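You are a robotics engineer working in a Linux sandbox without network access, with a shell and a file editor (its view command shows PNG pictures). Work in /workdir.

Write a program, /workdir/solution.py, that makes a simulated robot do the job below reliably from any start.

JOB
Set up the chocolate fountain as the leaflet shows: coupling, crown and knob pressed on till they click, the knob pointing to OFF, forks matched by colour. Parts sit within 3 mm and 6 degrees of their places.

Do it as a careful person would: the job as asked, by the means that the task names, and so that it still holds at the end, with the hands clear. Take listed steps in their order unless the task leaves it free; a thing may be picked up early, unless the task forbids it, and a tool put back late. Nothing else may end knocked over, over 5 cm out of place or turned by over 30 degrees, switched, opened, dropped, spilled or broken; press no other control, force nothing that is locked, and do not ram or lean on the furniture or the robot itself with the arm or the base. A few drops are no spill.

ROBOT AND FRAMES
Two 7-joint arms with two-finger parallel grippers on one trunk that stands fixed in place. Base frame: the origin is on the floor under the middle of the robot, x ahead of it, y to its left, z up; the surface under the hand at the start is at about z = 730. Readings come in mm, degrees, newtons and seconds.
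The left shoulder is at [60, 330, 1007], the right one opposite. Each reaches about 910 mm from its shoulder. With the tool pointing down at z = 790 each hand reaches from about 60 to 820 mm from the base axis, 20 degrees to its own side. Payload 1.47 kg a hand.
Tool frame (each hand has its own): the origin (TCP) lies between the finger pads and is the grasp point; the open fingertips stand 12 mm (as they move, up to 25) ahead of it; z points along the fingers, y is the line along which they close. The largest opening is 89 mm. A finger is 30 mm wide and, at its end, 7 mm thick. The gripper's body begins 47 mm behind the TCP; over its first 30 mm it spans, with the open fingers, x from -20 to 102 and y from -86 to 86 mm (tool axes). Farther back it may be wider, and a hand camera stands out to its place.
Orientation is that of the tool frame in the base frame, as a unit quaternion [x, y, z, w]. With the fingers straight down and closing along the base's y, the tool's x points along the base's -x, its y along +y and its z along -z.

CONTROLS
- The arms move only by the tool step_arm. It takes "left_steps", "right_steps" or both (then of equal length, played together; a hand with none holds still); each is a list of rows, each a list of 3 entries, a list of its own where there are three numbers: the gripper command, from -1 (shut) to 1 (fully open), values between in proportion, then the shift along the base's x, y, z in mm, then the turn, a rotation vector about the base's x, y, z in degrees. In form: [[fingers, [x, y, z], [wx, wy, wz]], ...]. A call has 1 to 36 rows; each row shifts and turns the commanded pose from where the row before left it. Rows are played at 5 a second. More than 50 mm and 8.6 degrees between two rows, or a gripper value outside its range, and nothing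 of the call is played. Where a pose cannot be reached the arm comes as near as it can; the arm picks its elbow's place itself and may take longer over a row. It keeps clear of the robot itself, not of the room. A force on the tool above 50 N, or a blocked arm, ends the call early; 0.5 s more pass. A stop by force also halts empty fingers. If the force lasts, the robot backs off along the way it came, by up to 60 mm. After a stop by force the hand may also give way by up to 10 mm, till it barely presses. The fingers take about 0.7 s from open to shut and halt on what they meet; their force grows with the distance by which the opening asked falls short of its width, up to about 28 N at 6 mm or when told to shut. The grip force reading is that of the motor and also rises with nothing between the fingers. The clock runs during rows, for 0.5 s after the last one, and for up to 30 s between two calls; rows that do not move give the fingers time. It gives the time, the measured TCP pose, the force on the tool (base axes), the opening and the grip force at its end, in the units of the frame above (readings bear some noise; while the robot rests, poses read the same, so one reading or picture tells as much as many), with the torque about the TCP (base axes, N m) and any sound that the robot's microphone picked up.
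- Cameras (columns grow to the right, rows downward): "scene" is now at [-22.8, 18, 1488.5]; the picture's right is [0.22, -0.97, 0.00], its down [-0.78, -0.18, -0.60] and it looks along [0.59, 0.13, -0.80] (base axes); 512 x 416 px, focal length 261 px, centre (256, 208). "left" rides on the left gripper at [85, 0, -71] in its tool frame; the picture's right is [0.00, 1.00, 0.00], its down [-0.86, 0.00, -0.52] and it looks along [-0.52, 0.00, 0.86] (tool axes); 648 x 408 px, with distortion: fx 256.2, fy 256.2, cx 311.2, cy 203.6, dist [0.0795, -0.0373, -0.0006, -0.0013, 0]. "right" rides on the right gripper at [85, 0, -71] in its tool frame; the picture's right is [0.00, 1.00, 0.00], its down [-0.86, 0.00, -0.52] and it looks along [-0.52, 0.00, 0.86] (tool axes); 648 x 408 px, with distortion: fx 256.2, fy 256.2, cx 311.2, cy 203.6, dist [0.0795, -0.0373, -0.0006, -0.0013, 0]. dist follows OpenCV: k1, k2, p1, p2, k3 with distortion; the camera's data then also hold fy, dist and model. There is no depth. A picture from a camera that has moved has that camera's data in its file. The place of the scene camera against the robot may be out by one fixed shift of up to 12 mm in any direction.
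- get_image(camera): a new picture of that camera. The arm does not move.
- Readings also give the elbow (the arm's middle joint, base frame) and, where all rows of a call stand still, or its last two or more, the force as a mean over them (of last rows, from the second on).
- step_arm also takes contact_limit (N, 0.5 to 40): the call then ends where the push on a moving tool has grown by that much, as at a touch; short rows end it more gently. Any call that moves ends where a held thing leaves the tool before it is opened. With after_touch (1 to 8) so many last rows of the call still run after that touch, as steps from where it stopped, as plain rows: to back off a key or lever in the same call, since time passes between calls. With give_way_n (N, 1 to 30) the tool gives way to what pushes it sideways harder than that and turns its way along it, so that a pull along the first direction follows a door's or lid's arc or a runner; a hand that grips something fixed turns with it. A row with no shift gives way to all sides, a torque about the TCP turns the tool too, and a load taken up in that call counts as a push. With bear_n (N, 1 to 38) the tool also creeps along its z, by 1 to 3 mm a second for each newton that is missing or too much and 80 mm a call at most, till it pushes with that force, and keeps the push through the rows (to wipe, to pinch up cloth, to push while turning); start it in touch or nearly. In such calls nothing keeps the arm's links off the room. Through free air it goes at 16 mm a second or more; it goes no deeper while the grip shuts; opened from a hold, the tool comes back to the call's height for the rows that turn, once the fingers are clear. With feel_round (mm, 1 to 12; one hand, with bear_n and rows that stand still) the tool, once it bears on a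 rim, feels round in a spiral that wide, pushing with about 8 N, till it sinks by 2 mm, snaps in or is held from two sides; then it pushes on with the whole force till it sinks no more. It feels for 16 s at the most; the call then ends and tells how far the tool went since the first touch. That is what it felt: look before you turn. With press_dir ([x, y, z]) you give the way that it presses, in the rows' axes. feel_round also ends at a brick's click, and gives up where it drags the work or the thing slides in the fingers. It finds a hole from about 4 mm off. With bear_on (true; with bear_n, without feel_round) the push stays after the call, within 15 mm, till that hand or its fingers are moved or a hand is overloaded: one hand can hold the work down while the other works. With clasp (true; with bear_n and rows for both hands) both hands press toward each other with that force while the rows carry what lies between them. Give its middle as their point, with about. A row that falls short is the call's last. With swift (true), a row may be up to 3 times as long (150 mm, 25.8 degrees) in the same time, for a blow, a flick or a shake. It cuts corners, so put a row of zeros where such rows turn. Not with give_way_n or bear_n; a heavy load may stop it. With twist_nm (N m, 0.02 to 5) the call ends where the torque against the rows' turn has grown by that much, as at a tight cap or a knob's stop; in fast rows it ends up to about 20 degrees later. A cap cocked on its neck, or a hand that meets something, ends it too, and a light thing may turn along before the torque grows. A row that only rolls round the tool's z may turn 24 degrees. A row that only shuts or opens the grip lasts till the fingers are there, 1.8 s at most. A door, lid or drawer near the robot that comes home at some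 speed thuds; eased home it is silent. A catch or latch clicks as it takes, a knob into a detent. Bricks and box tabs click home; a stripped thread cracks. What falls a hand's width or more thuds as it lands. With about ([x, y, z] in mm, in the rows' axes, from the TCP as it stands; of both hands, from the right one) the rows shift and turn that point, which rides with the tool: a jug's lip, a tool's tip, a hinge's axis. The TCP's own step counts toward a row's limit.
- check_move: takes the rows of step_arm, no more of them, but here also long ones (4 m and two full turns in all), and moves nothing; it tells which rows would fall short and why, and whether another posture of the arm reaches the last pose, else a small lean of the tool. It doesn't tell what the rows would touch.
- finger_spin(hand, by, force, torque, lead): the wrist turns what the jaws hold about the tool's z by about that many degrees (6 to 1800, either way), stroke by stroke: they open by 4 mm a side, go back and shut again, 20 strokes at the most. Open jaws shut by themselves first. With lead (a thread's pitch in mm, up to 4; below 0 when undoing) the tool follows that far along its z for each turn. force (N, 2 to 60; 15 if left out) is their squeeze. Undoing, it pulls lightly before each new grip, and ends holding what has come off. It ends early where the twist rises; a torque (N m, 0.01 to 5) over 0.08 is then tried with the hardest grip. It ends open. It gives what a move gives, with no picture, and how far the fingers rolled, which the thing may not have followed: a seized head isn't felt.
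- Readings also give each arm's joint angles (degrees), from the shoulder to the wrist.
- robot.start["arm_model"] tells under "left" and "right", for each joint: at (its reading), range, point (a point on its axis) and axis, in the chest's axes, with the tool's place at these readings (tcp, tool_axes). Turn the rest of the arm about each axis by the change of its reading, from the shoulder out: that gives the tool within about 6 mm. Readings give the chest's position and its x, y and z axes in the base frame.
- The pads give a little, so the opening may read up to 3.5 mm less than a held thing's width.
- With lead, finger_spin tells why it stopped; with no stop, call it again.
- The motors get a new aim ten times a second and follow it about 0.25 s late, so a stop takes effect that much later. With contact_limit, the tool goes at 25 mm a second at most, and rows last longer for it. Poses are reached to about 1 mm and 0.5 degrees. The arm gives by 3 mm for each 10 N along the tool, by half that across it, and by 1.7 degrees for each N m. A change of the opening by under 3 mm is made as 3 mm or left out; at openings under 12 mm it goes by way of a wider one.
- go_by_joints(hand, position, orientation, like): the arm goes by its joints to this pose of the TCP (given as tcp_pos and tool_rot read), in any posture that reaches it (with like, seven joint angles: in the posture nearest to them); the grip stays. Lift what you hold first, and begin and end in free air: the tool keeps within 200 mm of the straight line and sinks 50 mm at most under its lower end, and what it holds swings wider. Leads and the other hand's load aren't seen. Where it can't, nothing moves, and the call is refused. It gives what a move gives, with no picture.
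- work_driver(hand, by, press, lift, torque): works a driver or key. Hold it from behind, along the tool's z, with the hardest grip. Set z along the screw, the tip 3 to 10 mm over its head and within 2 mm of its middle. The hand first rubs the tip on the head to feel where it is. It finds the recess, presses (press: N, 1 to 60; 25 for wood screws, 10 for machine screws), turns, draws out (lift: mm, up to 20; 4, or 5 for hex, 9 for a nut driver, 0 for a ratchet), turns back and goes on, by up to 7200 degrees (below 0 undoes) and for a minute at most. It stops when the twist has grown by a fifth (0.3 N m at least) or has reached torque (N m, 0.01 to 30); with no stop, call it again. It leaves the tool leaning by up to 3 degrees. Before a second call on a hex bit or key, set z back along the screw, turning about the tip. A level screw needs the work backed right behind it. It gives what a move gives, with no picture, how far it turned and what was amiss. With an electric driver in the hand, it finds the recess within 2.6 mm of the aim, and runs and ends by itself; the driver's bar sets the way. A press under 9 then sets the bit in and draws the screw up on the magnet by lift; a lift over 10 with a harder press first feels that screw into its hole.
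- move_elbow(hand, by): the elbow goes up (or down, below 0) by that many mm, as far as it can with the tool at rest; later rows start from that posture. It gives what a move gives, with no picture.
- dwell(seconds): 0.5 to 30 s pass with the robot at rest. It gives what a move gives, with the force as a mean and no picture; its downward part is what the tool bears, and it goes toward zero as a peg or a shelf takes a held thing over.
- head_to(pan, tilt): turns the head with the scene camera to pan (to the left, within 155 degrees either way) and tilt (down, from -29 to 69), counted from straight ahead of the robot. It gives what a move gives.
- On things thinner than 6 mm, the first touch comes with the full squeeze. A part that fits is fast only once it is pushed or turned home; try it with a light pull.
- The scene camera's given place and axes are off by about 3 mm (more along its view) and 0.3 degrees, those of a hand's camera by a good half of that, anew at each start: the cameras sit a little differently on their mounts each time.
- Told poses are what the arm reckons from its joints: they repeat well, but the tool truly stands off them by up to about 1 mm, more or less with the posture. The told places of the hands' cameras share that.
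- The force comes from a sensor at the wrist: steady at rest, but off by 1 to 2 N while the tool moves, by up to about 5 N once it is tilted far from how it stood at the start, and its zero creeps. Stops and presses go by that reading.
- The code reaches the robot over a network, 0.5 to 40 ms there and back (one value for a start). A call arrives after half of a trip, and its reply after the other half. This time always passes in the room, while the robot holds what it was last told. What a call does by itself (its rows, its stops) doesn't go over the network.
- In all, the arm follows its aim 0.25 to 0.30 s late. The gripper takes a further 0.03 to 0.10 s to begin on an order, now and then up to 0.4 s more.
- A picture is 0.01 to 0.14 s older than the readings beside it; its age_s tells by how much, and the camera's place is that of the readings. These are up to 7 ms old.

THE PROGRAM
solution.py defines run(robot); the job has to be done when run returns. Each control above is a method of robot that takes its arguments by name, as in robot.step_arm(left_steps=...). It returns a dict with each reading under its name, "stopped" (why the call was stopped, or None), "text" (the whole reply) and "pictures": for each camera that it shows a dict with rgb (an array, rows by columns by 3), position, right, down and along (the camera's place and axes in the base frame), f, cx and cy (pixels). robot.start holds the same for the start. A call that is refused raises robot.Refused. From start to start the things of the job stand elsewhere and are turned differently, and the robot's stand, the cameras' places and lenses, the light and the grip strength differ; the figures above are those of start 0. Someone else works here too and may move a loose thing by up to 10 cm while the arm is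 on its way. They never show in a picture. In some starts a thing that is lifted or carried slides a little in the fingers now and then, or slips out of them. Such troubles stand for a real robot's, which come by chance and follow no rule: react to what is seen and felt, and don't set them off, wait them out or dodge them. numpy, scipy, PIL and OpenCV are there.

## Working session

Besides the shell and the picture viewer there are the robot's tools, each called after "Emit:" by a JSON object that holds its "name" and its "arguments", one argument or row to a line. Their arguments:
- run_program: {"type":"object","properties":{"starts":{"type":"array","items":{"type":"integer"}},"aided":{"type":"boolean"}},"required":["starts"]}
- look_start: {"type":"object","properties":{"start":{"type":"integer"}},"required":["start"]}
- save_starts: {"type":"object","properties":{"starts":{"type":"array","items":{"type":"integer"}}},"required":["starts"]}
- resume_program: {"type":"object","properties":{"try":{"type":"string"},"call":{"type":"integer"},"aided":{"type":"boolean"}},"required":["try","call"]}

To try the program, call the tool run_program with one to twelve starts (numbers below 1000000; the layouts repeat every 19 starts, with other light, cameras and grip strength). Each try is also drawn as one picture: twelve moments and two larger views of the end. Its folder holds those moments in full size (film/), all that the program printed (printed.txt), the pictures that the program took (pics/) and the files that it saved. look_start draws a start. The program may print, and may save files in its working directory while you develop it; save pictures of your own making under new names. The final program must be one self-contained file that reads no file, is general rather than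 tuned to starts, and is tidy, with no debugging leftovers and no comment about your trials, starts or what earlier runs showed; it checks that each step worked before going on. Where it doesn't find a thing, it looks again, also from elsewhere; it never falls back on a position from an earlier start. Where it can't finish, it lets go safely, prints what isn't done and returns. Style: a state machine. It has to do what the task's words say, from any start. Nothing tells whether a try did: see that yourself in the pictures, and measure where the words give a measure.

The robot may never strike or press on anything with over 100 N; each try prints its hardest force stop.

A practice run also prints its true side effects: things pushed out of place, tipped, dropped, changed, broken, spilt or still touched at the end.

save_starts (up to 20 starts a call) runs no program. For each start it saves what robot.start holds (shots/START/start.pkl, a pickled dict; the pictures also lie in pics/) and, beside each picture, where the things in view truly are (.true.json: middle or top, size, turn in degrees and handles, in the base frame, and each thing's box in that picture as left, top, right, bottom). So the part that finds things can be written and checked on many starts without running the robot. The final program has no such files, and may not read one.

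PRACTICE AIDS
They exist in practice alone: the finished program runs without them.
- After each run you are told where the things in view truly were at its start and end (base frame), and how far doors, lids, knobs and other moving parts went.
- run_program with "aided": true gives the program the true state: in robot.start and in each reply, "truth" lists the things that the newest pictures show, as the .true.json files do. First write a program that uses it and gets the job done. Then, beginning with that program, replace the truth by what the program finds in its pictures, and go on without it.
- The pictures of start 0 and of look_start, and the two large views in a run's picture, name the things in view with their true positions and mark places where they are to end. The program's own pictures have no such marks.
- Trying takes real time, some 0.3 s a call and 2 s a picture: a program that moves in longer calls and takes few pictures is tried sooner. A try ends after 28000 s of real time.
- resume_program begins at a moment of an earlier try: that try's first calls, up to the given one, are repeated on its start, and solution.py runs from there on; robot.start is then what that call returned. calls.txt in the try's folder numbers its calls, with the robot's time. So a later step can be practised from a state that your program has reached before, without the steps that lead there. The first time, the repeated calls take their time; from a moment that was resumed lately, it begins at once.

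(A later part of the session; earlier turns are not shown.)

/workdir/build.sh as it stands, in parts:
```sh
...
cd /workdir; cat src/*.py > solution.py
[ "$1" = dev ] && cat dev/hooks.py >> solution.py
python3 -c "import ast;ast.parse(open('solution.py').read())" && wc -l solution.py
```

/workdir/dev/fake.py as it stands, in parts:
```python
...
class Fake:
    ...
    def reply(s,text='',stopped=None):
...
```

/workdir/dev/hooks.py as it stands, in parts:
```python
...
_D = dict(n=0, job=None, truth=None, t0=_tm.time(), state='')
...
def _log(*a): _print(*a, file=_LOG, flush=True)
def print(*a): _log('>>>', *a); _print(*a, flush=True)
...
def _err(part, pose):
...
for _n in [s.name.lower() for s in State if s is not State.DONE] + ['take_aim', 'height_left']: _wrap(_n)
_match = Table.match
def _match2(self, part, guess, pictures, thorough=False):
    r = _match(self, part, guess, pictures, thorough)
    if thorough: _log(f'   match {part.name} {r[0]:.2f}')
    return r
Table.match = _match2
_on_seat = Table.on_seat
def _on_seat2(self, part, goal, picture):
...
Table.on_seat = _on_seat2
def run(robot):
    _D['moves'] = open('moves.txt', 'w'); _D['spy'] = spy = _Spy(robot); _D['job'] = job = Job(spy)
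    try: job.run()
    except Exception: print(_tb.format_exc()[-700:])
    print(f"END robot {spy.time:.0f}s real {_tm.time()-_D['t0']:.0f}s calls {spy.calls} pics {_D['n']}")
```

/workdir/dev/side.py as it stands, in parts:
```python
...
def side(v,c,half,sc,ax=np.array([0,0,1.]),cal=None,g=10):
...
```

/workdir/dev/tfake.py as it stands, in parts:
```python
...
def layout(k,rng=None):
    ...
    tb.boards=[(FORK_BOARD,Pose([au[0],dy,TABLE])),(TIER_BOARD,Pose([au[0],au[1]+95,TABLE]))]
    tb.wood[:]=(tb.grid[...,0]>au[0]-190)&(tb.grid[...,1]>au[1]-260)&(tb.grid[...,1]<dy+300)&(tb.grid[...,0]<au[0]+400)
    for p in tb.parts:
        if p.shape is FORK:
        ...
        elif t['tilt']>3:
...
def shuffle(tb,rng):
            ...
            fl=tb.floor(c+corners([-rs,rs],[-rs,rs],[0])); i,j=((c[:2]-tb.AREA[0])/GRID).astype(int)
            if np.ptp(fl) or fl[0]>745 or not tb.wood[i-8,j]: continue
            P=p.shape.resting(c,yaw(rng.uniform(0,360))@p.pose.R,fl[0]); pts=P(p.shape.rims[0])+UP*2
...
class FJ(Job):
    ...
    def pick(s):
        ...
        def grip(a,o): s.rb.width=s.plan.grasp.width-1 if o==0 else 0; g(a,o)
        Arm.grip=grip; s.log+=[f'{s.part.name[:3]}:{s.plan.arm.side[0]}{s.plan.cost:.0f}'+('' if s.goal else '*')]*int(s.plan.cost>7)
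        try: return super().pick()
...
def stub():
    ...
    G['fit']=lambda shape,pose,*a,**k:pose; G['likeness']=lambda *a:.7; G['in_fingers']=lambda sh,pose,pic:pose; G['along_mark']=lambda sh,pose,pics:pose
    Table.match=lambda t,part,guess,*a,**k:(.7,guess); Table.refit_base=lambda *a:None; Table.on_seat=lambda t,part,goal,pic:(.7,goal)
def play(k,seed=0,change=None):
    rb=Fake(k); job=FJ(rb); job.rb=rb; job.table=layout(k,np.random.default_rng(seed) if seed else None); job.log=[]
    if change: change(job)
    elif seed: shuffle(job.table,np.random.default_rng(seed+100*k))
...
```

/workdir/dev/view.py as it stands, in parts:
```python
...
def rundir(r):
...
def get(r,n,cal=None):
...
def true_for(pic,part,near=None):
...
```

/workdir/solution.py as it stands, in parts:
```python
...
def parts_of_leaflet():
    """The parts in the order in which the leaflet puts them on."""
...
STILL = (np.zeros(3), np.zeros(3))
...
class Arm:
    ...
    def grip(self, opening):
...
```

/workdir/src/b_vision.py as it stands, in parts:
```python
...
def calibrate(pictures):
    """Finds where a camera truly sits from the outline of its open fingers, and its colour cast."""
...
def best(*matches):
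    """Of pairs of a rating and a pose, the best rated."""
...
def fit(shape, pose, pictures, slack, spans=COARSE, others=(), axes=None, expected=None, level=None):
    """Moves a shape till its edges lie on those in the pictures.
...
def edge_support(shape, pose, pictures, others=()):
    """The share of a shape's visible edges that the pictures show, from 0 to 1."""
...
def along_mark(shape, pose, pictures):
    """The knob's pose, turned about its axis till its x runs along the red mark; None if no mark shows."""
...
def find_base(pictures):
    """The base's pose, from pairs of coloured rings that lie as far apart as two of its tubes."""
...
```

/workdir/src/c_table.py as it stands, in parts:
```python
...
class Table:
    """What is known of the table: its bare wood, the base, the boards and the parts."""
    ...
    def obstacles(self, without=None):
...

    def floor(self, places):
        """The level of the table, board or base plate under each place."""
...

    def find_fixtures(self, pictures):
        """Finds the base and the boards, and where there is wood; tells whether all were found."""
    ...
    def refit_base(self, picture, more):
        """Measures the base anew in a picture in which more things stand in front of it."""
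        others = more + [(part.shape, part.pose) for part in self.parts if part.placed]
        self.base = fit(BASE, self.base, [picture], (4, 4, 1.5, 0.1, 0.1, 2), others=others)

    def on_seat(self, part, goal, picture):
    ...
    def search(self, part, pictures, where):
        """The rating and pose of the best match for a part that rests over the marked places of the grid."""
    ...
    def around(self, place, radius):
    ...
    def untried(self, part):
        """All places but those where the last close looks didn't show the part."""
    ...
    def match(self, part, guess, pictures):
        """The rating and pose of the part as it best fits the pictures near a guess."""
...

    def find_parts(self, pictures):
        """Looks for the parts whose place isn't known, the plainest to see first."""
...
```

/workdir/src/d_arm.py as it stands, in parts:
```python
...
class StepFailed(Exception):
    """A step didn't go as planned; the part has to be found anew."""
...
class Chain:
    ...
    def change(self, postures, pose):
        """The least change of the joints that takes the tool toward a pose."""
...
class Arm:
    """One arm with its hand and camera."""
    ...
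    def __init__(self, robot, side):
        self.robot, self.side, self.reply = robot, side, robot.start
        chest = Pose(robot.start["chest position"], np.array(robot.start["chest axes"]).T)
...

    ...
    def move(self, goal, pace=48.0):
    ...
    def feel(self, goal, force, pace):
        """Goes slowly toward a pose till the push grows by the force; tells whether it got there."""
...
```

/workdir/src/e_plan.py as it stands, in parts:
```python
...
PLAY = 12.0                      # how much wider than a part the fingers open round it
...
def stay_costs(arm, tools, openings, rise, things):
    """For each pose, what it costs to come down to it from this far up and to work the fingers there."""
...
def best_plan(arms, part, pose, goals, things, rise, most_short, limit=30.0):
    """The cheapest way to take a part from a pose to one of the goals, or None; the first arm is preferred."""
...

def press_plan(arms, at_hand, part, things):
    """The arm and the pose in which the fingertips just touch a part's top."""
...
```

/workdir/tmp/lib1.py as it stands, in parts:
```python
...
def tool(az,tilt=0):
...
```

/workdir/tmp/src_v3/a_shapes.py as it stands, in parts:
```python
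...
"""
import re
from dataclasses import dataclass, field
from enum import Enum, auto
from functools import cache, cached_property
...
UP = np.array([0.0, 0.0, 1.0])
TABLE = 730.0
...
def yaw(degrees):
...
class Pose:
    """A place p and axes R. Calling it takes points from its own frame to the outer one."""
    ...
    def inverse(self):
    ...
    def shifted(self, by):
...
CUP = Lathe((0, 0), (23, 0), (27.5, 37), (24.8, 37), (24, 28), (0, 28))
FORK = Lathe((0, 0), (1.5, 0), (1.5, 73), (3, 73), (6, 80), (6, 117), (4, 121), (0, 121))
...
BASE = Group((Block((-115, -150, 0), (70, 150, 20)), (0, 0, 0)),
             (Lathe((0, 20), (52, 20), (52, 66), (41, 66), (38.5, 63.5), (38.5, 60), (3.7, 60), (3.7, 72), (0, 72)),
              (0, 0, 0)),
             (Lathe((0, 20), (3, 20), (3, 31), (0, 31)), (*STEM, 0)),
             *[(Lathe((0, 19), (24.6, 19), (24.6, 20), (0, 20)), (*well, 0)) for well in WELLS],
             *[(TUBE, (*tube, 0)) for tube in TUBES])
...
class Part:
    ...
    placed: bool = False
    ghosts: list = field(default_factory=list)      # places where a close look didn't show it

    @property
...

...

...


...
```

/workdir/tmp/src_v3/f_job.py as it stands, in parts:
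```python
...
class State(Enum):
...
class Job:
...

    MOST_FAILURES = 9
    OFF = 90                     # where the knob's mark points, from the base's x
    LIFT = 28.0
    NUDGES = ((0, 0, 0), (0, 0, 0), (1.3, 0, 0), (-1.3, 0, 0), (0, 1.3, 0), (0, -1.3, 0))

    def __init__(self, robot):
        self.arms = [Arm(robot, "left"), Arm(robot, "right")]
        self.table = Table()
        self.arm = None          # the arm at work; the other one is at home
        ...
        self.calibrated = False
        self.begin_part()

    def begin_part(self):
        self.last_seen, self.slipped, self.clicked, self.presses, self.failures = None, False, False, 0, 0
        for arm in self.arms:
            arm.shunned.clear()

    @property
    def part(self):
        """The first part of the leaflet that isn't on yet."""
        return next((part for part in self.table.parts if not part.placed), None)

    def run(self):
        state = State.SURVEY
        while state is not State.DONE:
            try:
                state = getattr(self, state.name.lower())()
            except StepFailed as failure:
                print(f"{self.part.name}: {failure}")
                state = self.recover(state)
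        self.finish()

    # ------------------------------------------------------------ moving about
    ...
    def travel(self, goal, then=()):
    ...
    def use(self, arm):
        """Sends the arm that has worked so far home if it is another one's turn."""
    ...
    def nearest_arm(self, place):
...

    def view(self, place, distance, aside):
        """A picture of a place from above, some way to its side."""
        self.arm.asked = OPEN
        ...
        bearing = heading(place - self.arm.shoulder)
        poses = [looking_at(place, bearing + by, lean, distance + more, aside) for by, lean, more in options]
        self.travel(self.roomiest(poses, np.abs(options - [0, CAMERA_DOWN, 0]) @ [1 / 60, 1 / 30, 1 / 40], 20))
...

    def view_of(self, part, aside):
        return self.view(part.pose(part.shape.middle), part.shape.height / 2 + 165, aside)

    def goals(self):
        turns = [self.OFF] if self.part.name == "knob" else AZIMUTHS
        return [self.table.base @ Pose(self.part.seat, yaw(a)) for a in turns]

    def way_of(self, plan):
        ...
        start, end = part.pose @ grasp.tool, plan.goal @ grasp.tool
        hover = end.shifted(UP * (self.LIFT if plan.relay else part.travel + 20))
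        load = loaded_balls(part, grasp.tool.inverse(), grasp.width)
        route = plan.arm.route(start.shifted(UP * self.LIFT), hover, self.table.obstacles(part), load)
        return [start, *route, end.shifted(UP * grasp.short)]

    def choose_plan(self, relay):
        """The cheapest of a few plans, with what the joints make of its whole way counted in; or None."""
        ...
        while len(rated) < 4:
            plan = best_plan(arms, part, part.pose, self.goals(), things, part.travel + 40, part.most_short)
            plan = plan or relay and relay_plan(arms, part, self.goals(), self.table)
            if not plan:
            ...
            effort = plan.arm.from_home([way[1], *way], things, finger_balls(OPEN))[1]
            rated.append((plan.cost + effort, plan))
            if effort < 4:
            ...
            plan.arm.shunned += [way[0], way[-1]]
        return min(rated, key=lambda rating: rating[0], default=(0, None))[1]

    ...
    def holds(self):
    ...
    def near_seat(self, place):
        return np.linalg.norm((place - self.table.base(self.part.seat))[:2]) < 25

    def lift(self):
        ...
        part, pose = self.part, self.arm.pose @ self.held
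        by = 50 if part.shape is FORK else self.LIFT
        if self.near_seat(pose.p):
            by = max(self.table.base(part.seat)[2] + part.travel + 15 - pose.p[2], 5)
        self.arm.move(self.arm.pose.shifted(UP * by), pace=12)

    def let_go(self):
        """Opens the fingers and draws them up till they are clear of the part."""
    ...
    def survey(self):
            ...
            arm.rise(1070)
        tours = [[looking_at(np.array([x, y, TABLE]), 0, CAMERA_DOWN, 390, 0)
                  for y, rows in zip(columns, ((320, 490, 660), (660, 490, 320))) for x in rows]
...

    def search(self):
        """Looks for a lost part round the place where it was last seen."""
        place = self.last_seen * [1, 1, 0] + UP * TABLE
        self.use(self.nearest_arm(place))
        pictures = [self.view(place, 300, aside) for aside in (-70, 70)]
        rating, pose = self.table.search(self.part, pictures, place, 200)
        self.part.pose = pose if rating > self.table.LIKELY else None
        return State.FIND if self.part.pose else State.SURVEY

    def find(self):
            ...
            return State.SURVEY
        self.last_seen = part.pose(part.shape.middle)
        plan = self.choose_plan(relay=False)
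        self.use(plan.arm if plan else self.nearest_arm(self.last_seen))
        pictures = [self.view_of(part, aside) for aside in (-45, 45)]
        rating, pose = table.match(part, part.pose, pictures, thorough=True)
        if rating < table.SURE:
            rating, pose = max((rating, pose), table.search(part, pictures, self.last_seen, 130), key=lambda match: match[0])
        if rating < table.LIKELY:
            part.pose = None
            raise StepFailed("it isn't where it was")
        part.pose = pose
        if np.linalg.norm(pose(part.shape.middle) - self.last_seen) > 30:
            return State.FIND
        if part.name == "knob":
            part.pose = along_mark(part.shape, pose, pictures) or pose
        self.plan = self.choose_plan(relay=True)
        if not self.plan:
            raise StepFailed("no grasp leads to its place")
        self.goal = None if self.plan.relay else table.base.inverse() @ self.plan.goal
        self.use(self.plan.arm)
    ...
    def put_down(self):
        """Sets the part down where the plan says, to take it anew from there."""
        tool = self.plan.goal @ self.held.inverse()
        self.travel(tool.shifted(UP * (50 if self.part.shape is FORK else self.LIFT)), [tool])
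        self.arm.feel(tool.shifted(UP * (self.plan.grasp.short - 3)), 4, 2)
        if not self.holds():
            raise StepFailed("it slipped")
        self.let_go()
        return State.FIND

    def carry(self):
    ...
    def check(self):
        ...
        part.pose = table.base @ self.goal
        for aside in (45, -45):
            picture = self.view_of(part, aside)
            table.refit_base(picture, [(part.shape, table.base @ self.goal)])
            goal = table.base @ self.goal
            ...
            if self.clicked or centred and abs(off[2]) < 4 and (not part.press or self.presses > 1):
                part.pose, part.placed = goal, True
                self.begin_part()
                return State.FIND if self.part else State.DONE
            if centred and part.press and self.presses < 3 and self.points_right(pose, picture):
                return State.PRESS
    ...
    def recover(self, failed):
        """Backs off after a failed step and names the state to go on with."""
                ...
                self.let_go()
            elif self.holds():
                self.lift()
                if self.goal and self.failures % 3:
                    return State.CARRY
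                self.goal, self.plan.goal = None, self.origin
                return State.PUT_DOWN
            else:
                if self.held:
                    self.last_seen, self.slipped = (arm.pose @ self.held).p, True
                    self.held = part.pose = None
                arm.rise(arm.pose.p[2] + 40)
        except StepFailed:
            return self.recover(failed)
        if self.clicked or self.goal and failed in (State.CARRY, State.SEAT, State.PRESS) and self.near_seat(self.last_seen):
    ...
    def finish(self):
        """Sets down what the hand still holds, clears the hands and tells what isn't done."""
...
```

```bash
cd /workdir; python3 - <<'E'
def sub(f,a,b,n=1):
    s=open(f).read(); assert s.count(a)==n,(f,a,s.count(a)); open(f,'w').write(s.replace(a,b))
S='src/a_shapes.py'
sub(S,'''    ghosts: list = field(default_factory=list)      # places where a close look didn't show it
''','''    host: "Part" = None          # for a fork that was in the way, the fork in whose tube it waits
    ghosts: list = field(default_factory=list)      # places where a close look didn't show it

    @property
    def target(self):
        return (self.host or self).seat

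    @property
    def lift(self):
        """How far it has to rise to be clear of what it stands on or in."""
        return 62.0 if self.shape is FORK else 28.0
''')
sub(S,'''import re
''','''import re
from contextlib import suppress
''')
T='src/c_table.py'
sub(T,'''    def floor(self, places):''','''    def waiting(self):
        """The parts that aren't on yet and whose seat is free, in the leaflet's order."""
        return [part for part in self.parts if not part.placed and all(other.host is not part for other in self.parts)]

    def floor(self, places):''')
sub(T,'''        others = more + [(part.shape, part.pose) for part in self.parts if part.placed]
        self.base = fit(BASE, self.base, [picture], (4, 4, 1.5, 0.1, 0.1, 2), others=others)
''','''        placed = [part for part in self.parts if part.placed]
        others = more + [(part.shape, part.pose) for part in placed]
        base = fit(BASE, self.base, [picture], (4, 4, 1.5, 0.1, 0.1, 2), others=others)
        if edge_support(BASE, base, [picture], others) < self.LIKELY:
            base = best((self.SURE, base), find_base([picture]))[1]
        for part in placed:
            part.pose = base @ self.base.inverse() @ part.pose
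        self.base = base
''')
sub(T,'''    def find_parts(self, pictures):''','''    def recognise(self, part, pictures):
        """The rating and pose of a part in close pictures of where it should be; it may have been moved."""
        place = part.pose(part.shape.middle)
        found = best(self.match(part, part.pose, pictures), self.search(part, pictures, self.around(place, 25)))
        return found if found[0] > self.SURE else best(found, self.search(part, pictures, self.around(place, 130)))

    def find_parts(self, pictures):''')
E='src/e_plan.py'
sub(E,'''def press_plan(''','''def in_the_way(arms, part, goals, table):
    """The nearest loose part that keeps the hand from taking this one to its place, or None."""
    loose = [other for other in table.parts if other.pose and other is not part and not (other.placed or other.host)]
    fixed = [thing for thing in table.obstacles(part) if all(thing[1] is not other.pose for other in loose)]
    plan = best_plan(arms, part, part.pose, goals, fixed, part.travel + 40, part.most_short)
    for other in sorted(loose, key=lambda other: np.linalg.norm(other.pose.p - part.pose.p)) if plan else []:
        tools, width = [pose @ plan.grasp.tool for pose in (part.pose, plan.goal)], plan.grasp.width
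        if np.isinf(stay_costs(plan.arm, tools, (width, width + PLAY), 0, [(other.shape, other.pose)])).any():
            return other
    return None


def press_plan(''')
J='src/f_job.py'
sub(J,'''    MOST_FAILURES = 9
    OFF = 90                     # where the knob's mark points, from the base's x
    LIFT = 28.0
''','''    MOST_STEPS, MOST_FAILURES = 220, 9
    OFF = 90                     # where the knob's mark points, from the base's x
    AROUND = np.array([(0, -1), (1, 0), (0, 1), (-1, 0)])
''')
sub(J,'''        self.robot''','''        self.robot''',0)
sub(J,'''        self.arms = [Arm(robot, "left"), Arm(robot, "right")]
''','''        self.robot = robot
        self.arms = [Arm(robot, "left"), Arm(robot, "right")]
''')
sub(J,'''        self.begin_part()

    def begin_part(self):
        self.last_seen, self.slipped, self.clicked, self.presses, self.failures = None, False, False, 0, 0
        for arm in self.arms:
            arm.shunned.clear()

    @property
    def part(self):
        """The first part of the leaflet that isn't on yet."""
        return next((part for part in self.table.parts if not part.placed), None)

    def run(self):
        state = State.SURVEY
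        while state is not State.DONE:
            try:
                state = getattr(self, state.name.lower())()
            except StepFailed as failure:
                print(f"{self.part.name}: {failure}")
                state = self.recover(state)
        self.finish()
''','''        self.begin(self.table.parts[0])

    def run(self):
        state = State.SURVEY
        for _ in range(self.MOST_STEPS):
            try:
                state = getattr(self, state.name.lower())()
            except (StepFailed, self.robot.Refused) as failure:
                print(f"{self.part.name}: {failure}")
                state = self.recover(state)
            if state is State.DONE:
                break
        self.finish()

    def begin(self, part, aside=False, host=None):
        """Turns to a part: to put it on, to set it aside, or to leave it in another fork's tube."""
        self.part, self.aside, part.host = part, aside, host
        self.last_seen, self.slipped, self.clicked, self.presses, self.failures = None, False, False, 0, 0
        for arm in self.arms:
            arm.shunned.clear()
        return State.FIND

    def next_part(self):
        waiting = self.table.waiting()
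        return self.begin(waiting[0]) if waiting else State.DONE

    def clear_the_way(self):
        """Turns to the part that is in the way of this one."""
        other = None if self.aside or self.part.host else in_the_way(self.arms, self.part, self.goals(), self.table)
        hosts = [fork for fork in self.table.waiting() if fork.shape is FORK and fork is not other and not fork.host]
        if not other or other.shape is FORK and not hosts:
            raise StepFailed("no grasp leads to its place")
        return self.begin(other, host=hosts[-1]) if other.shape is FORK else self.begin(other, aside=True)
''')
sub(J,'''    def view(self, place, distance, aside):
        """A picture of a place from above, some way to its side."""''','''    def view(self, place, distance, offset):
        """A picture of a place from above, some way off it."""''')
sub(J,"distance + more, aside) for","distance + more, offset) for")
sub(J,'''    def view_of(self, part, aside):
        return self.view(part.pose(part.shape.middle), part.shape.height / 2 + 165, aside)
''','''    def view_of(self, part, offset):
        return self.view(part.pose(part.shape.middle), part.shape.height / 2 + 165, offset)
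''')
sub(J,"Pose(self.part.seat, yaw(a))","Pose(self.part.target, yaw(a))")
sub(J,"(self.LIFT if plan.relay else","(part.lift if plan.relay else")
sub(J,"start.shifted(UP * self.LIFT)","start.shifted(UP * part.lift)")
sub(J,'''    def choose_plan(self, relay):''','''    def choose_plan(self, direct, relay):''')
sub(J,'''            plan = best_plan(arms, part, part.pose, self.goals(), things, part.travel + 40, part.most_short)
''','''            plan = direct and best_plan(arms, part, part.pose, self.goals(), things, part.travel + 40, part.most_short)
''')
sub(J,'''        return min(rated, key=lambda rating: rating[0], default=(0, None))[1]''','''        return best(*rated)[1]''')
sub(J,"rated.append((plan.cost + effort, plan))","rated.append((-plan.cost - effort, plan))")
sub(J,"self.table.base(self.part.seat))[:2]) < 25","self.table.base(self.part.target))[:2]) < 25")
sub(J,'''        by = 50 if part.shape is FORK else self.LIFT
        if self.near_seat(pose.p):
            by = max(self.table.base(part.seat)[2] + part.travel + 15 - pose.p[2], 5)
        self.arm.move(self.arm.pose.shifted(UP * by), pace=12)
''','''        over_seat = self.table.base(part.target)[2] + part.travel + 15 - pose.p[2]
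        self.arm.move(self.arm.pose.shifted(UP * (max(over_seat, 5) if self.near_seat(pose.p) else part.lift)), pace=12)
''')
sub(J,"CAMERA_DOWN, 390, 0)","CAMERA_DOWN, 390)")
sub(J,'''        place = self.last_seen * [1, 1, 0] + UP * TABLE
        self.use(self.nearest_arm(place))
        pictures = [self.view(place, 300, aside) for aside in (-70, 70)]
        rating, pose = self.table.search(self.part, pictures, place, 200)
        self.part.pose = pose if rating > self.table.LIKELY else None
        return State.FIND if self.part.pose else State.SURVEY
''','''        part, table, place = self.part, self.table, self.last_seen * [1, 1, 0] + UP * (TABLE + 20)
        self.use(self.nearest_arm(place))
        pictures = [self.view(place, 260, offset) for offset in 90 * self.AROUND]
        rating, pose = table.search(part, pictures, table.around(place, 200) & table.untried(part))
        part.pose = pose if rating > table.LIKELY else None
        return State.FIND if part.pose else State.SURVEY
''')
sub(J,'''        self.last_seen = part.pose(part.shape.middle)
        plan = self.choose_plan(relay=False)
        self.use(plan.arm if plan else self.nearest_arm(self.last_seen))
        pictures = [self.view_of(part, aside) for aside in (-45, 45)]
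        rating, pose = table.match(part, part.pose, pictures, thorough=True)
        if rating < table.SURE:
            rating, pose = max((rating, pose), table.search(part, pictures, self.last_seen, 130), key=lambda match: match[0])
        if rating < table.LIKELY:
            part.pose = None
            raise StepFailed("it isn't where it was")
        part.pose = pose
        if np.linalg.norm(pose(part.shape.middle) - self.last_seen) > 30:
            return State.FIND
        if part.name == "knob":
            part.pose = along_mark(part.shape, pose, pictures) or pose
        self.plan = self.choose_plan(relay=True)
        if not self.plan:
            raise StepFailed("no grasp leads to its place")
''','''        self.last_seen, upright = part.pose(part.shape.middle), part.pose.tilt < 10
        plan = self.choose_plan(direct=True, relay=False)
        self.use(plan.arm if plan else self.nearest_arm(self.last_seen))
        pictures = [self.view_of(part, offset) for offset in (45 * self.AROUND[::2] if upright else 70 * self.AROUND)]
        rating, part.pose = table.recognise(part, pictures)
        moved = part.pose and np.linalg.norm(part.pose(part.shape.middle) - self.last_seen) > 30
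        if rating < (table.LIKELY if moved else table.PROBABLE):
            part.ghosts.append(self.last_seen)
            part.pose = None
            raise StepFailed("it isn't where it was")
        if moved or upright and part.pose.tilt >= 10:
            return State.FIND
        turned = along_mark(part.shape, part.pose, pictures) if part.name == "knob" else part.pose
        part.pose = turned or part.pose
        self.plan = self.choose_plan(direct=turned and not self.aside, relay=True)
        if not self.plan:
            return self.clear_the_way()
''')
sub(J,'''        self.travel(tool.shifted(UP * (50 if self.part.shape is FORK else self.LIFT)), [tool])
        self.arm.feel(tool.shifted(UP * (self.plan.grasp.short - 3)), 4, 2)
        if not self.holds():
            raise StepFailed("it slipped")
        self.let_go()
        return State.FIND
''','''        self.travel(tool.shifted(UP * self.part.lift), [tool])
        self.arm.feel(tool.shifted(UP * (self.plan.grasp.short - 3)), 4, 2)
        if not self.holds():
            raise StepFailed("it slipped")
        if self.arm.pose.p[2] - tool.p[2] > 15:
            raise StepFailed("it caught on the way down")
        self.let_go()
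        return self.next_part() if self.aside else State.FIND
''')
sub(J,'''        for aside in (45, -45):
            picture = self.view_of(part, aside)
''','''        for offset in 45 * self.AROUND[::-1][1::2]:
            picture = self.view_of(part, offset)
''')
sub(J,"45 * self.AROUND[::-1][1::2]","-45 * self.AROUND[::2]")
sub(J,'''                part.pose, part.placed = goal, True
                self.begin_part()
                return State.FIND if self.part else State.DONE
''','''                part.pose, part.placed = goal, not part.host
                return self.next_part()
''')
sub(J,'''        except StepFailed:
            return self.recover(failed)''','''        except (StepFailed, self.robot.Refused):
            return self.recover(failed)''')
sub(J,'''        try:
            if self.holds():
                self.goal, self.plan.goal = None, self.origin
                self.put_down()
        except StepFailed:
            if self.holds():
                self.arm.feel(self.arm.pose.shifted(-UP * 300), 4, 4)
                self.let_go()
        self.held = None
        self.use(None)
''','''        with suppress(StepFailed, self.robot.Refused):
            if self.holds():
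                self.plan.goal = self.origin
                self.put_down()
        with suppress(StepFailed, self.robot.Refused):
            if self.holds():
                self.arm.feel(self.arm.pose.shifted(-UP * 300), 4, 4)
                self.let_go()
        with suppress(StepFailed, self.robot.Refused):
            self.held = None
            self.use(None)
''')
H='dev/hooks.py'
sub(H,'''_match = Table.match
def _match2(self, part, guess, pictures, thorough=False):
    r = _match(self, part, guess, pictures, thorough)
    if thorough: _log(f'   match {part.name} {r[0]:.2f}')
    return r
Table.match = _match2
''','''def _logged(name):
    f = getattr(Table, name)
    def g(self, part, *a):
        t0 = _tm.time(); r = f(self, part, *a)
        if name != 'search' or _D['state'] != 'survey' or r[0] < .4: _log(f'   {name} {part.name} {r[0]:.2f}', _err(part, r[1]), f'{_tm.time()-t0:.0f}s')
        return r
    setattr(Table, name, g)
_logged('search'); _logged('recognise')
''')
F='dev/tfake.py'
sub(F,"tb.wood[:]","tb.top[:]"); sub(F,"tb.wood[i-8,j]","tb.top[i-8,j]")
sub(F,"Table.match=lambda t,part,guess,*a,**k:(.7,guess);","Table.recognise=lambda t,part,pics:(.7,part.pose);")
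sub(F,"    if change: change(job)","    job.begin(job.table.parts[0])\n    if change: change(job)")
sub(F,"*int(s.plan.cost>7)","*int(s.plan.cost>7 or s.aside or bool(s.part.host))")
sub(F,"('' if s.goal else '*')","('' if s.goal else '*')+('ASIDE' if s.aside else 'PARK' if s.part.host else '')")
E
cd dev; ./runfake.sh 0
```

```text
0 0 661s sw21 short2 gap18@large tier real16 cou:r9 OK
1 0 630s sw15 short1 gap10@coupling real18 cou:l10 OK
2 0 615s sw17 short2 gap10@coupling real16 cou:l9 OK
3 0 636s sw17 short0 gap18@middle tier real16 cou:l10 OK
4 0 688s sw16 short1 gap11@coupling real31 cou:r26* cou:r12 OK
5 0 638s sw18 short1 gap18@large tier real15 cou:r10 OK
6 0 582s sw12 short0 gap10@coupling real15 cou:l9 OK
7 0 637s sw14 short1 gap18@large tier real18 cou:l21 OK
8 0 664s sw21 short1 gap14@raspberries real17 cou:r14 OK
9 0 646s sw14 short2 gap18@large tier real19 cou:l9 yel:l0PARK OK
10 0 644s sw19 short2 gap12@coupling real17 cou:l13 OK
11 0 656s sw18 short5 gap18@large tier real15 cou:r10 OK
12 0 626s sw14 short3 gap17@tower real18 cou:l12 OK
13 0 634s sw17 short0 gap18@large tier real16 cou:r10 OK
14 0 672s sw20 short4 gap17@tower real24 cou:r9 tow:r12* OK
15 0 644s sw20 short1 gap10@coupling real19 cou:l9 OK
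16 0 764s sw24 short2 gap11@coupling real36 cou:l26* cou:r12 mar:r9 OK
17 0 681s sw19 short0 gap11@coupling real21 cou:r21* cou:r16 OK
18 0 654s sw16 short3 gap17@raspberries real26 cou:r14 mar:l7 OK
```

```bash
cd /workdir/dev; cat > tfind.py <<'E'
# replays FIND's close looks of saved runs
from view import *
from itertools import groupby
for r in sys.argv[1:]:
    fs=sorted(glob.glob(rundir(r)+'/p*_*.pkl')); out=r
    for key,g in groupby(fs,key=lambda f:os.path.basename(f)[5:]):
        if not key.endswith('find.pkl'): continue
        ns=[int(os.path.basename(f)[1:4]) for f in g]; last=get(r,ns[-1])
        ps=[p for p in (get(r,n) for n in ns[-4:]) if np.allclose(p.part.pose.p,last.part.pose.p)]
        part,tb=last.part,last.table; t0=time.time(); rating,pose=tb.recognise(part,ps); c=pose(part.shape.middle); t=true_for(last,part,c)
        e=c-t['centre']-(0,0,-3*(part.shape is CUP)) if t else np.ones(3)*99; dt=abs(pose.tilt-t['tilt']) if t else 0
        out+=f" {part.name[:3]}{rating*100:.0f}"+(f"[e{e} t{dt:.0f} p{ns[-1]}]" if np.abs(e).max()>2 or dt>5 else '')+(f"({time.time()-t0:.0f}s)" if time.time()-t0>6 else '')
        if part.name=='knob': out+=f"{'M' if along_mark(part.shape,pose,ps) else 'noM'}"
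    print(out,flush=True)
E
export OMP_NUM_THREADS=1; timeout 560 python3 tfind.py 13_3 13_4 13_5 13_6 13_14 12_8 12_14 > ../tmp/f1.txt 2>&1 & timeout 560 python3 tfind.py 13_7 13_12 13_13 9_0 9_1 9_2 12_12 > ../tmp/f2.txt 2>&1; wait; cat ../tmp/f1.txt ../tmp/f2.txt
```

```text
13_3 kno58M cou44 bas69 aug65 tow56 lar68 mid71 sma45 cro62 ras78 mar59 gre57 blu57 yel61 red60
13_4 kno62M cou58 bas72 aug57 tow53 lar61 mid66 sma51 cro67 ras75 mar53 gre53 blu57 yel58 red59
13_5 kno74M cou57 bas55[e[0.17 0.1  2.14] t2 p26] aug56 tow57 lar63 mid66 sma47 cro54 ras57 mar74 gre56 blu54 yel57 red57
13_6 kno71M cou58 bas72 aug68 tow23[e[-418.91  680.91  -11.42] t95 p38] tow24[e[ 43.97 476.07 -36.83] t89 p44] tow62 lar72 mid65 sma49 cro60 ras73 mar66 gre57 blu55 yel57 red58
13_14 kno72M cou53 bas69
12_8 kno63M cou63 bas72 aug62 tow53 lar68 mid69 sma56 cro64 ras77 mar65 gre58 blu59 yel62 red61
12_14 kno69M
13_7 kno76M cou62 cou58 bas71 aug66 tow59 lar64 mid64 sma51 cro68 ras75 mar65 gre57 blu61 yel60 red56
13_12 kno66[e[2.12 0.46 0.75] t3 p20]M cou55 bas60 aug54 tow16[e[99. 99. 99.] t0 p64] tow18[e[99. 99. 99.] t0 p70]
13_13 kno61M cou49 bas58 aug55 tow48 lar67 mid65 sma44 cro53 ras78 mar58 gre44 blu41 yel45 red47
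9_0 kno70M cou51 cou55
9_1 kno57M cou46 bas71 aug58 tow51 lar63 mid66 sma57 cro52 ras84 mar63 gre56 blu55 yel59 red62
9_2 kno67M cou62 cou58
12_12 kno63M cou52 bas62
```

```bash
cd /workdir; python3 - <<'E'
def sub(f,a,b,n=1):
    s=open(f).read(); assert s.count(a)==n,(f,a,s.count(a)); open(f,'w').write(s.replace(a,b))
sub('dev/hooks.py','''def run(robot):
    _D['moves']''','''# fault injection: the fingers open for a moment somewhere on the way
_DROP = 0.0
_play = Arm.play
def _play2(self, rows, **o):
    j = _D['job']
    if _DROP and j and j.held and not o and _D['state'] in ('pick', 'carry') and self.asked == 0:
        left = _D['drops'].get(j.part.name, 1e9)
        if left < len(rows):
            del _D['drops'][j.part.name]
            if left: _play(self, rows[:left])
            _log(f'   INJECTED DROP of {j.part.name} at {(self.pose @ j.held).p}')
            self.asked = min(j.plan.grasp.width + 8, 89); _play(self, [(s * .5, w * .5) for s, w in rows[left:left + 2]] + [STILL]); self.grip(0)
            self.reply['stopped'] = 'injected drop'
            return False
        if left < 1e8: _D['drops'][j.part.name] -= len(rows)
    return _play(self, rows, **o)
Arm.play = _play2
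def run(robot):
    _rng = np.random.default_rng(int(abs(robot.start['left_tcp_pos'][0] * 1000 + robot.start['right_tcp_pos'][1] * 10)))
    _D['drops'] = {p.name: int(_rng.integers(2, 32)) for p in parts_of_leaflet() if _rng.random() < _DROP}
    _log('drops', _D['drops'])
    _D['moves']''')
E
cat > build.sh <<'E'
#!/bin/bash
# build.sh [dev [drop-probability]] : joins the modules into solution.py
cd /workdir; cat src/*.py > solution.py
[ "$1" = dev ] && sed "s/^_DROP = .*/_DROP = ${2:-0.0}/" dev/hooks.py >> solution.py
python3 -c "import ast;ast.parse(open('solution.py').read())" && wc -l solution.py
E
cd dev; export OMP_NUM_THREADS=1; timeout 570 python3 tsurvey.py 13_12 13_6 > ../tmp/f1.txt 2>&1 & timeout 570 python3 tsurvey.py 13_14 13_13 > ../tmp/f2.txt 2>&1; wait; cat ../tmp/f1.txt ../tmp/f2.txt
```

```text
13_12 fix True 15s kno71 cou53 bas65(31s) aug61 tow56(27s) lar69 mid68 sma58(14s) cro67 ras66 mar66 gre42 blu50 yel52 red54 173s
13_6 fix True 16s kno76 cou56 bas68(17s) aug56 tow53(19s) lar65 mid61(14s) sma49(22s) cro61 ras77(17s) mar61(17s) gre47 blu55 yel60 red54 175s
13_14 fix True 18s kno79 cou54 bas67(21s) aug72 tow45(28s) lar67 mid64(13s) sma57(13s) cro69 ras75(12s) mar76(13s) gre49 blu52 yel54 red57 168s
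13_13 fix True 16s kno67 cou54 bas62(18s) aug57 tow54(25s) lar66 mid64(13s) sma52(15s) cro58 ras72 mar63 gre13 blu14 yel15 red22 169s
```

```bash
cd /workdir; ./build.sh dev 0.25
```

```text
2102 solution.py
```

Emit:
{"name": "run_program", "arguments": {
  "starts": [9,10,11,12,14,15,16,17,18,2],
  "aided": true
}}

```text
start 9: the simulator could not run this start; take another

start 10: the program did not end by itself; ended at 41 s after 32 calls; force stops 0; side effects: none; picture: runs/014_start10/film.png
truly, at the start (base frame, mm): fountain base middle [523.0, 57.0, 766.0], turned -92.0 degrees; fountain basin middle [563.0, 379.0, 759.0], turned 176.0 degrees; fountain auger middle [550.0, -340.0, 796.0], turned -90.0 degrees; fountain tower middle [585.0, -406.0, 793.0], turned 109.0 degrees; large tier middle [635.0, -190.0, 753.0], turned -90.0 degrees; middle tier middle [502.0, -180.0, 753.0], turned -90.0 degrees; small tier middle [456.0, -350.0, 753.0], turned -78.0 degrees; cup of raspberries middle [402.0, 478.0, 761.0], turned -6.0 degrees; cup of marshmallows middle [375.0, 393.0, 757.0], turned 167.0 degrees; fondue fork middle [679.0, 342.0, 801.0], turned -90.0 degrees; fondue fork middle [679.0, 454.0, 801.0], turned -90.0 degrees; fondue fork middle [679.0, 286.0, 801.0], turned -90.0 degrees; fondue fork middle [679.0, 398.0, 801.0], turned -90.0 degrees; drive coupling middle [385.0, -76.0, 740.0], turned 156.0 degrees; fountain crown middle [538.0, -265.0, 749.0], turned -90.0 degrees; control knob middle [403.0, -246.0, 749.0], turned 57.0 degrees
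truly, at the end (base frame, mm): fountain base middle [523.0, 57.0, 766.0], turned -92.0 degrees; fountain basin middle [563.0, 379.0, 759.0], turned 176.0 degrees; fountain auger middle [550.0, -340.0, 796.0], turned -90.0 degrees; fountain tower middle [585.0, -406.0, 793.0], turned 109.0 degrees; large tier middle [635.0, -190.0, 753.0], turned -90.0 degrees; middle tier middle [502.0, -180.0, 753.0], turned -90.0 degrees; small tier middle [456.0, -350.0, 753.0], turned -78.0 degrees; cup of raspberries middle [402.0, 478.0, 761.0], turned -6.0 degrees; cup of marshmallows middle [375.0, 393.0, 757.0], turned 167.0 degrees; fondue fork middle [679.0, 342.0, 801.0], turned -90.0 degrees; fondue fork middle [679.0, 454.0, 801.0], turned -90.0 degrees; fondue fork middle [679.0, 286.0, 801.0], turned -90.0 degrees; fondue fork middle [679.0, 398.0, 801.0], turned -90.0 degrees; drive coupling middle [385.0, -76.0, 740.0], turned 156.0 degrees; fountain crown middle [538.0, -265.0, 749.0], turned -90.0 degrees; control knob middle [403.0, -246.0, 749.0], turned 57.0 degrees

start 11: the simulator could not run this start; take another

start 12: the simulator could not run this start; take another

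start 14: the simulator could not run this start; take another

start 15: the program did not end by itself; ended at 41 s after 32 calls; force stops 0; side effects: none; picture: runs/014_start15/film.png
truly, at the start (base frame, mm): fountain base middle [499.0, 65.0, 766.0], turned -90.0 degrees; fountain basin middle [511.0, 314.0, 759.0], turned 174.0 degrees; fountain auger middle [504.0, -340.0, 796.0], turned -89.0 degrees; fountain tower middle [580.0, -343.0, 802.0], turned 159.0 degrees; large tier middle [586.0, -188.0, 753.0], turned -89.0 degrees; middle tier middle [453.0, -181.0, 753.0], turned -89.0 degrees; small tier middle [337.0, -337.0, 751.0], turned -24.0 degrees; cup of raspberries middle [489.0, 521.0, 751.0], turned -170.0 degrees; cup of marshmallows middle [330.0, 302.0, 758.0], turned -53.0 degrees; fondue fork middle [629.0, 342.0, 801.0], turned -90.0 degrees; fondue fork middle [629.0, 454.0, 801.0], turned -90.0 degrees; fondue fork middle [629.0, 286.0, 801.0], turned -90.0 degrees; fondue fork middle [629.0, 398.0, 801.0], turned -90.0 degrees; drive coupling middle [365.0, -176.0, 750.0], turned -76.0 degrees; fountain crown middle [439.0, -330.0, 749.0], turned 24.0 degrees; control knob middle [380.0, -227.0, 749.0], turned -89.0 degrees
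truly, at the end (base frame, mm): fountain base middle [499.0, 65.0, 766.0], turned -90.0 degrees; fountain basin middle [511.0, 314.0, 759.0], turned 174.0 degrees; fountain auger middle [504.0, -340.0, 796.0], turned -89.0 degrees; fountain tower middle [580.0, -343.0, 802.0], turned 159.0 degrees; large tier middle [586.0, -188.0, 753.0], turned -89.0 degrees; middle tier middle [453.0, -181.0, 753.0], turned -89.0 degrees; small tier middle [337.0, -337.0, 751.0], turned -24.0 degrees; cup of raspberries middle [489.0, 521.0, 751.0], turned -170.0 degrees; cup of marshmallows middle [330.0, 302.0, 758.0], turned -53.0 degrees; fondue fork middle [629.0, 342.0, 801.0], turned -90.0 degrees; fondue fork middle [629.0, 454.0, 801.0], turned -90.0 degrees; fondue fork middle [629.0, 286.0, 801.0], turned -90.0 degrees; fondue fork middle [629.0, 398.0, 801.0], turned -90.0 degrees; drive coupling middle [365.0, -176.0, 750.0], turned -76.0 degrees; fountain crown middle [439.0, -330.0, 749.0], turned 24.0 degrees; control knob middle [380.0, -227.0, 749.0], turned -89.0 degrees

start 16: the program did not end by itself; ended at 41 s after 32 calls; force stops 0; side effects: none; picture: runs/014_start16/film.png
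truly, at the start (base frame, mm): fountain base middle [497.0, 160.0, 766.0], turned -95.0 degrees; fountain basin middle [462.0, 440.0, 759.0], turned -90.0 degrees; fountain auger middle [450.0, -240.0, 796.0], turned -90.0 degrees; fountain tower middle [535.0, -307.0, 793.0], turned -37.0 degrees; large tier middle [535.0, -90.0, 753.0], turned -90.0 degrees; middle tier middle [402.0, -80.0, 753.0], turned -90.0 degrees; small tier middle [354.0, -292.0, 750.0], turned 34.0 degrees; cup of raspberries middle [365.0, 622.0, 751.0], turned 22.0 degrees; cup of marshmallows middle [285.0, 434.0, 759.0], turned -117.0 degrees; fondue fork middle [579.0, 442.0, 801.0], turned -90.0 degrees; fondue fork middle [579.0, 554.0, 801.0], turned -90.0 degrees; fondue fork middle [579.0, 386.0, 801.0], turned -90.0 degrees; fondue fork middle [579.0, 498.0, 801.0], turned -90.0 degrees; drive coupling middle [277.0, -34.0, 740.0], turned -133.0 degrees; fountain crown middle [438.0, -165.0, 749.0], turned -90.0 degrees; control knob middle [328.0, -125.0, 749.0], turned -90.0 degrees
truly, at the end (base frame, mm): fountain base middle [497.0, 160.0, 766.0], turned -95.0 degrees; fountain basin middle [462.0, 440.0, 759.0], turned -90.0 degrees; fountain auger middle [450.0, -240.0, 796.0], turned -90.0 degrees; fountain tower middle [535.0, -307.0, 793.0], turned -37.0 degrees; large tier middle [535.0, -90.0, 753.0], turned -90.0 degrees; middle tier middle [402.0, -80.0, 753.0], turned -90.0 degrees; small tier middle [354.0, -292.0, 750.0], turned 34.0 degrees; cup of raspberries middle [365.0, 622.0, 751.0], turned 22.0 degrees; cup of marshmallows middle [285.0, 434.0, 759.0], turned -117.0 degrees; fondue fork middle [579.0, 442.0, 801.0], turned -90.0 degrees; fondue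 fork middle [579.0, 554.0, 801.0], turned -90.0 degrees; fondue fork middle [579.0, 386.0, 801.0], turned -90.0 degrees; fondue fork middle [579.0, 498.0, 801.0], turned -90.0 degrees; drive coupling middle [277.0, -34.0, 740.0], turned -133.0 degrees; fountain crown middle [438.0, -165.0, 749.0], turned -90.0 degrees; control knob middle [328.0, -125.0, 749.0], turned -90.0 degrees

start 17: the simulator could not run this start; take another

start 18: the simulator could not run this start; take another

start 2: the program did not end by itself; ended at 40 s after 32 calls; force stops 0; side effects: none; picture: runs/014_start2/film.png
truly, at the start (base frame, mm): fountain base middle [620.0, 120.0, 766.0], turned -86.0 degrees; fountain basin middle [612.0, 390.0, 759.0], turned -90.0 degrees; fountain auger middle [591.0, -288.0, 796.0], turned -89.0 degrees; fountain tower middle [793.0, -305.0, 793.0], turned 36.0 degrees; large tier middle [675.0, -137.0, 753.0], turned -89.0 degrees; middle tier middle [542.0, -129.0, 753.0], turned -89.0 degrees; small tier middle [428.0, -327.0, 749.0], turned -160.0 degrees; cup of raspberries middle [551.0, 582.0, 751.0], turned 27.0 degrees; cup of marshmallows middle [431.0, 313.0, 758.0], turned -163.0 degrees; fondue fork middle [729.0, 392.0, 801.0], turned -90.0 degrees; fondue fork middle [729.0, 336.0, 801.0], turned -90.0 degrees; fondue fork middle [729.0, 448.0, 801.0], turned -90.0 degrees; drive coupling middle [442.0, 24.0, 740.0], turned -78.0 degrees; fountain crown middle [578.0, -213.0, 749.0], turned -89.0 degrees; control knob middle [419.0, -178.0, 739.0], turned 104.0 degrees; tier board middle [590.0, -193.0, 741.0], turned -89.0 degrees
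truly, at the end (base frame, mm): fountain base middle [620.0, 120.0, 766.0], turned -86.0 degrees; fountain basin middle [612.0, 390.0, 759.0], turned -90.0 degrees; fountain auger middle [591.0, -288.0, 796.0], turned -89.0 degrees; fountain tower middle [793.0, -305.0, 793.0], turned 36.0 degrees; large tier middle [675.0, -137.0, 753.0], turned -89.0 degrees; middle tier middle [542.0, -129.0, 753.0], turned -89.0 degrees; small tier middle [428.0, -327.0, 749.0], turned -160.0 degrees; cup of raspberries middle [551.0, 582.0, 751.0], turned 27.0 degrees; cup of marshmallows middle [431.0, 313.0, 758.0], turned -163.0 degrees; drive coupling middle [442.0, 24.0, 740.0], turned -78.0 degrees; fountain crown middle [578.0, -213.0, 749.0], turned -89.0 degrees; control knob middle [419.0, -178.0, 739.0], turned 104.0 degrees; basin board middle [600.0, 420.0, 755.0], turned -90.0 degrees
```

```bash
cd /workdir; ls -la runs/014_start10 runs/014_start9 2>&1| head -50; cat runs/014_start10/printed.txt; cat runs/014_start10/log.txt; tail -3 runs/014_start10/calls.txt; free -m; nproc; cat /sys/fs/cgroup/memory.max /sys/fs/cgroup/memory.events 2>/dev/null; ls runs | grep 014
```

```text
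runs/014_start10:
total 5284
drwxr-xr-x  4 agent agent    4096 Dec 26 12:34 .
drwxr-xr-x 57 agent agent    4096 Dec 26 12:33 ..
-rw-r--r--  1 agent agent     614 Jan  1  1970 calls.txt
drwxr-xr-x  2 agent agent    4096 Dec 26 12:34 film
-rw-r--r--  1 agent agent 1046110 Jan  1  1970 film.png
-rw-r--r--  1 agent agent     135 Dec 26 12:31 log.txt
-rw-r--r--  1 agent agent    1997 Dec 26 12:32 moves.txt
-rw-r--r--  1 agent agent  297178 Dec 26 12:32 p001_knob_survey.pkl
-rw-r--r--  1 agent agent  317020 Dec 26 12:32 p002_knob_survey.pkl
-rw-r--r--  1 agent agent  316451 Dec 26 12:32 p003_knob_survey.pkl
-rw-r--r--  1 agent agent  357448 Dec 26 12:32 p004_knob_survey.pkl
-rw-r--r--  1 agent agent  351644 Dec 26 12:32 p005_knob_survey.pkl
-rw-r--r--  1 agent agent  321898 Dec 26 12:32 p006_knob_survey.pkl
-rw-r--r--  1 agent agent  362360 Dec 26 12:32 p007_knob_survey.pkl
-rw-r--r--  1 agent agent  371627 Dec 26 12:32 p008_knob_survey.pkl
-rw-r--r--  1 agent agent  381018 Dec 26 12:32 p009_knob_survey.pkl
-rw-r--r--  1 agent agent  384436 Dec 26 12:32 p010_knob_survey.pkl
-rw-r--r--  1 agent agent  377422 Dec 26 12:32 p011_knob_survey.pkl
-rw-r--r--  1 agent agent  358663 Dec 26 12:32 p012_knob_survey.pkl
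drwxr-xr-x  2 agent agent    4096 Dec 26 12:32 pics
-rw-r--r--  1 agent agent       0 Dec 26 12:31 printed.txt
-rw-r--r--  1 agent agent  107025 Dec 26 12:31 solution.py

runs/014_start9:
total 4028
drwxr-xr-x  4 agent agent   4096 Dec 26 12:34 .
drwxr-xr-x 57 agent agent   4096 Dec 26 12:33 ..
drwxr-xr-x  2 agent agent   4096 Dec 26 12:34 .link
-rw-r--r--  1 agent agent    101 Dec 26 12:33 log.txt
-rw-r--r--  1 agent agent   1808 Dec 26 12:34 moves.txt
-rw-r--r--  1 agent agent 289177 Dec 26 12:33 p001_knob_survey.pkl
-rw-r--r--  1 agent agent 323804 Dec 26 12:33 p002_knob_survey.pkl
-rw-r--r--  1 agent agent 337218 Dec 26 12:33 p003_knob_survey.pkl
-rw-r--r--  1 agent agent 364939 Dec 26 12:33 p004_knob_survey.pkl
-rw-r--r--  1 agent agent 342965 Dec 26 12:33 p005_knob_survey.pkl
-rw-r--r--  1 agent agent 309404 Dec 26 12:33 p006_knob_survey.pkl
-rw-r--r--  1 agent agent 322741 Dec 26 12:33 p007_knob_survey.pkl
-rw-r--r--  1 agent agent 337924 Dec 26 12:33 p008_knob_survey.pkl
-rw-r--r--  1 agent agent 334578 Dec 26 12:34 p009_knob_survey.pkl
-rw-r--r--  1 agent agent 358246 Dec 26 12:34 p010_knob_survey.pkl
-rw-r--r--  1 agent agent 338348 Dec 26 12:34 p011_knob_survey.pkl
-rw-r--r--  1 agent agent 307098 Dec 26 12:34 p012_knob_survey.pkl
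drwxr-xr-x  2 agent agent   4096 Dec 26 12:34 pics
-rw-r--r--  1 agent agent      0 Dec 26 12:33 printed.txt
-rw-r--r--  1 agent agent 107025 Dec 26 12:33 solution.py
drops {'knob': 7, 'basin': 23, 'middle tier': 18, 'raspberries': 15, 'yellow fork': 30, 'red fork': 19}
SURVEY knob [#0 p0 0s real 0s]
30 37.4 s step_arm
31 37.4 s get_image
32 40.6 s step_arm
               total        used        free      shared  buff/cache   available
Mem:            3984         322        3723          13         125        3662
Swap:              0           0           0
2
014_start10
014_start11
014_start12
014_start14
014_start15
014_start16
014_start17
014_start18
014_start2
014_start9
```

```bash
cd /workdir/dev; dmesg 2>/dev/null | tail -5; uptime; ps aux --sort=-rss | head -5; export OMP_NUM_THREADS=1; cat > t1.py <<'E'
from tsurvey import *
import resource
M=lambda:resource.getrusage(resource.RUSAGE_SELF).ru_maxrss//1024
print('start',M()); ps=[get('14_10',n) for n in range(1,13)]; print('pics',M()); calibrate(ps[:6]); print('cal',M())
tb=Table(); tb.find_fixtures(ps); print('fix',M())
for k,v in vars(ps[0]).items():
    if isinstance(v,np.ndarray): print(k,v.dtype,v.nbytes/1e6)
    elif k=='colours': print({a:(str(b.dtype)) for a,b in v.items()})
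S=Table.search
def search(self,part,*a):
    t1=time.time(); m=S(self,part,*a); print(part.name,f'{m[0]:.2f} {time.time()-t1:.0f}s',M(),flush=True); return m
Table.search=search; tb.find_parts(ps)
E
timeout 500 python3 t1.py
```

```text
 12:52:35 up  5:06,  0 users,  load average: 4.54, 13.38, 10.67
USER       PID %CPU %MEM    VSZ   RSS TTY      STAT START   TIME COMMAND
root         1  0.3  0.3  66052 13792 ?        S<Ll 07:45   1:12 /process_api --firecracker-init --addr 0.0.0.0:2024 --max-ws-buffer-size 32768 --block-local-connections --log-vsock-port 5002 --control-vsock-port 5001 --listen-vsock-port 2024 --tcp-readiness-only --auth-required
agent    14838  0.0  0.1   7112  4212 ?        R    12:52   0:00 ps aux --sort=-rss
agent      446  0.0  0.0   6148  3660 ?        Ss   07:46   0:00 bash /dev/fd/3
start 80
pics 165
cal 217
fix 570
focal float64 1.6e-05
centre float64 1.6e-05
eye float64 2.4e-05
size int64 1.6e-05
valid bool 0.264384
rgb float32 3.172608
{'wood': 'float32', 'light': 'float32', 'steel': 'float32', 'white': 'float32', 'black': 'float32', 'red': 'float32', 'blue': 'float32', 'any': 'float32', 'yellow': 'float32', 'green': 'float32'}
fingers bool 0.264384
edge_layers float32 8.460288
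basin 0.68 12s 608
raspberries 0.76 8s 608
marshmallows 0.70 8s 608
large tier 0.55 6s 608
middle tier 0.53 9s 608
small tier 0.45 10s 618
green fork 0.38 2s 618
green fork 0.12 2s 618
blue fork 0.52 2s 618
yellow fork 0.57 3s 618
red fork 0.45 3s 618
knob 0.73 6s 618
auger 0.62 5s 618
crown 0.61 8s 618
tower 0.46 28s 686
coupling 0.47 19s 686
```

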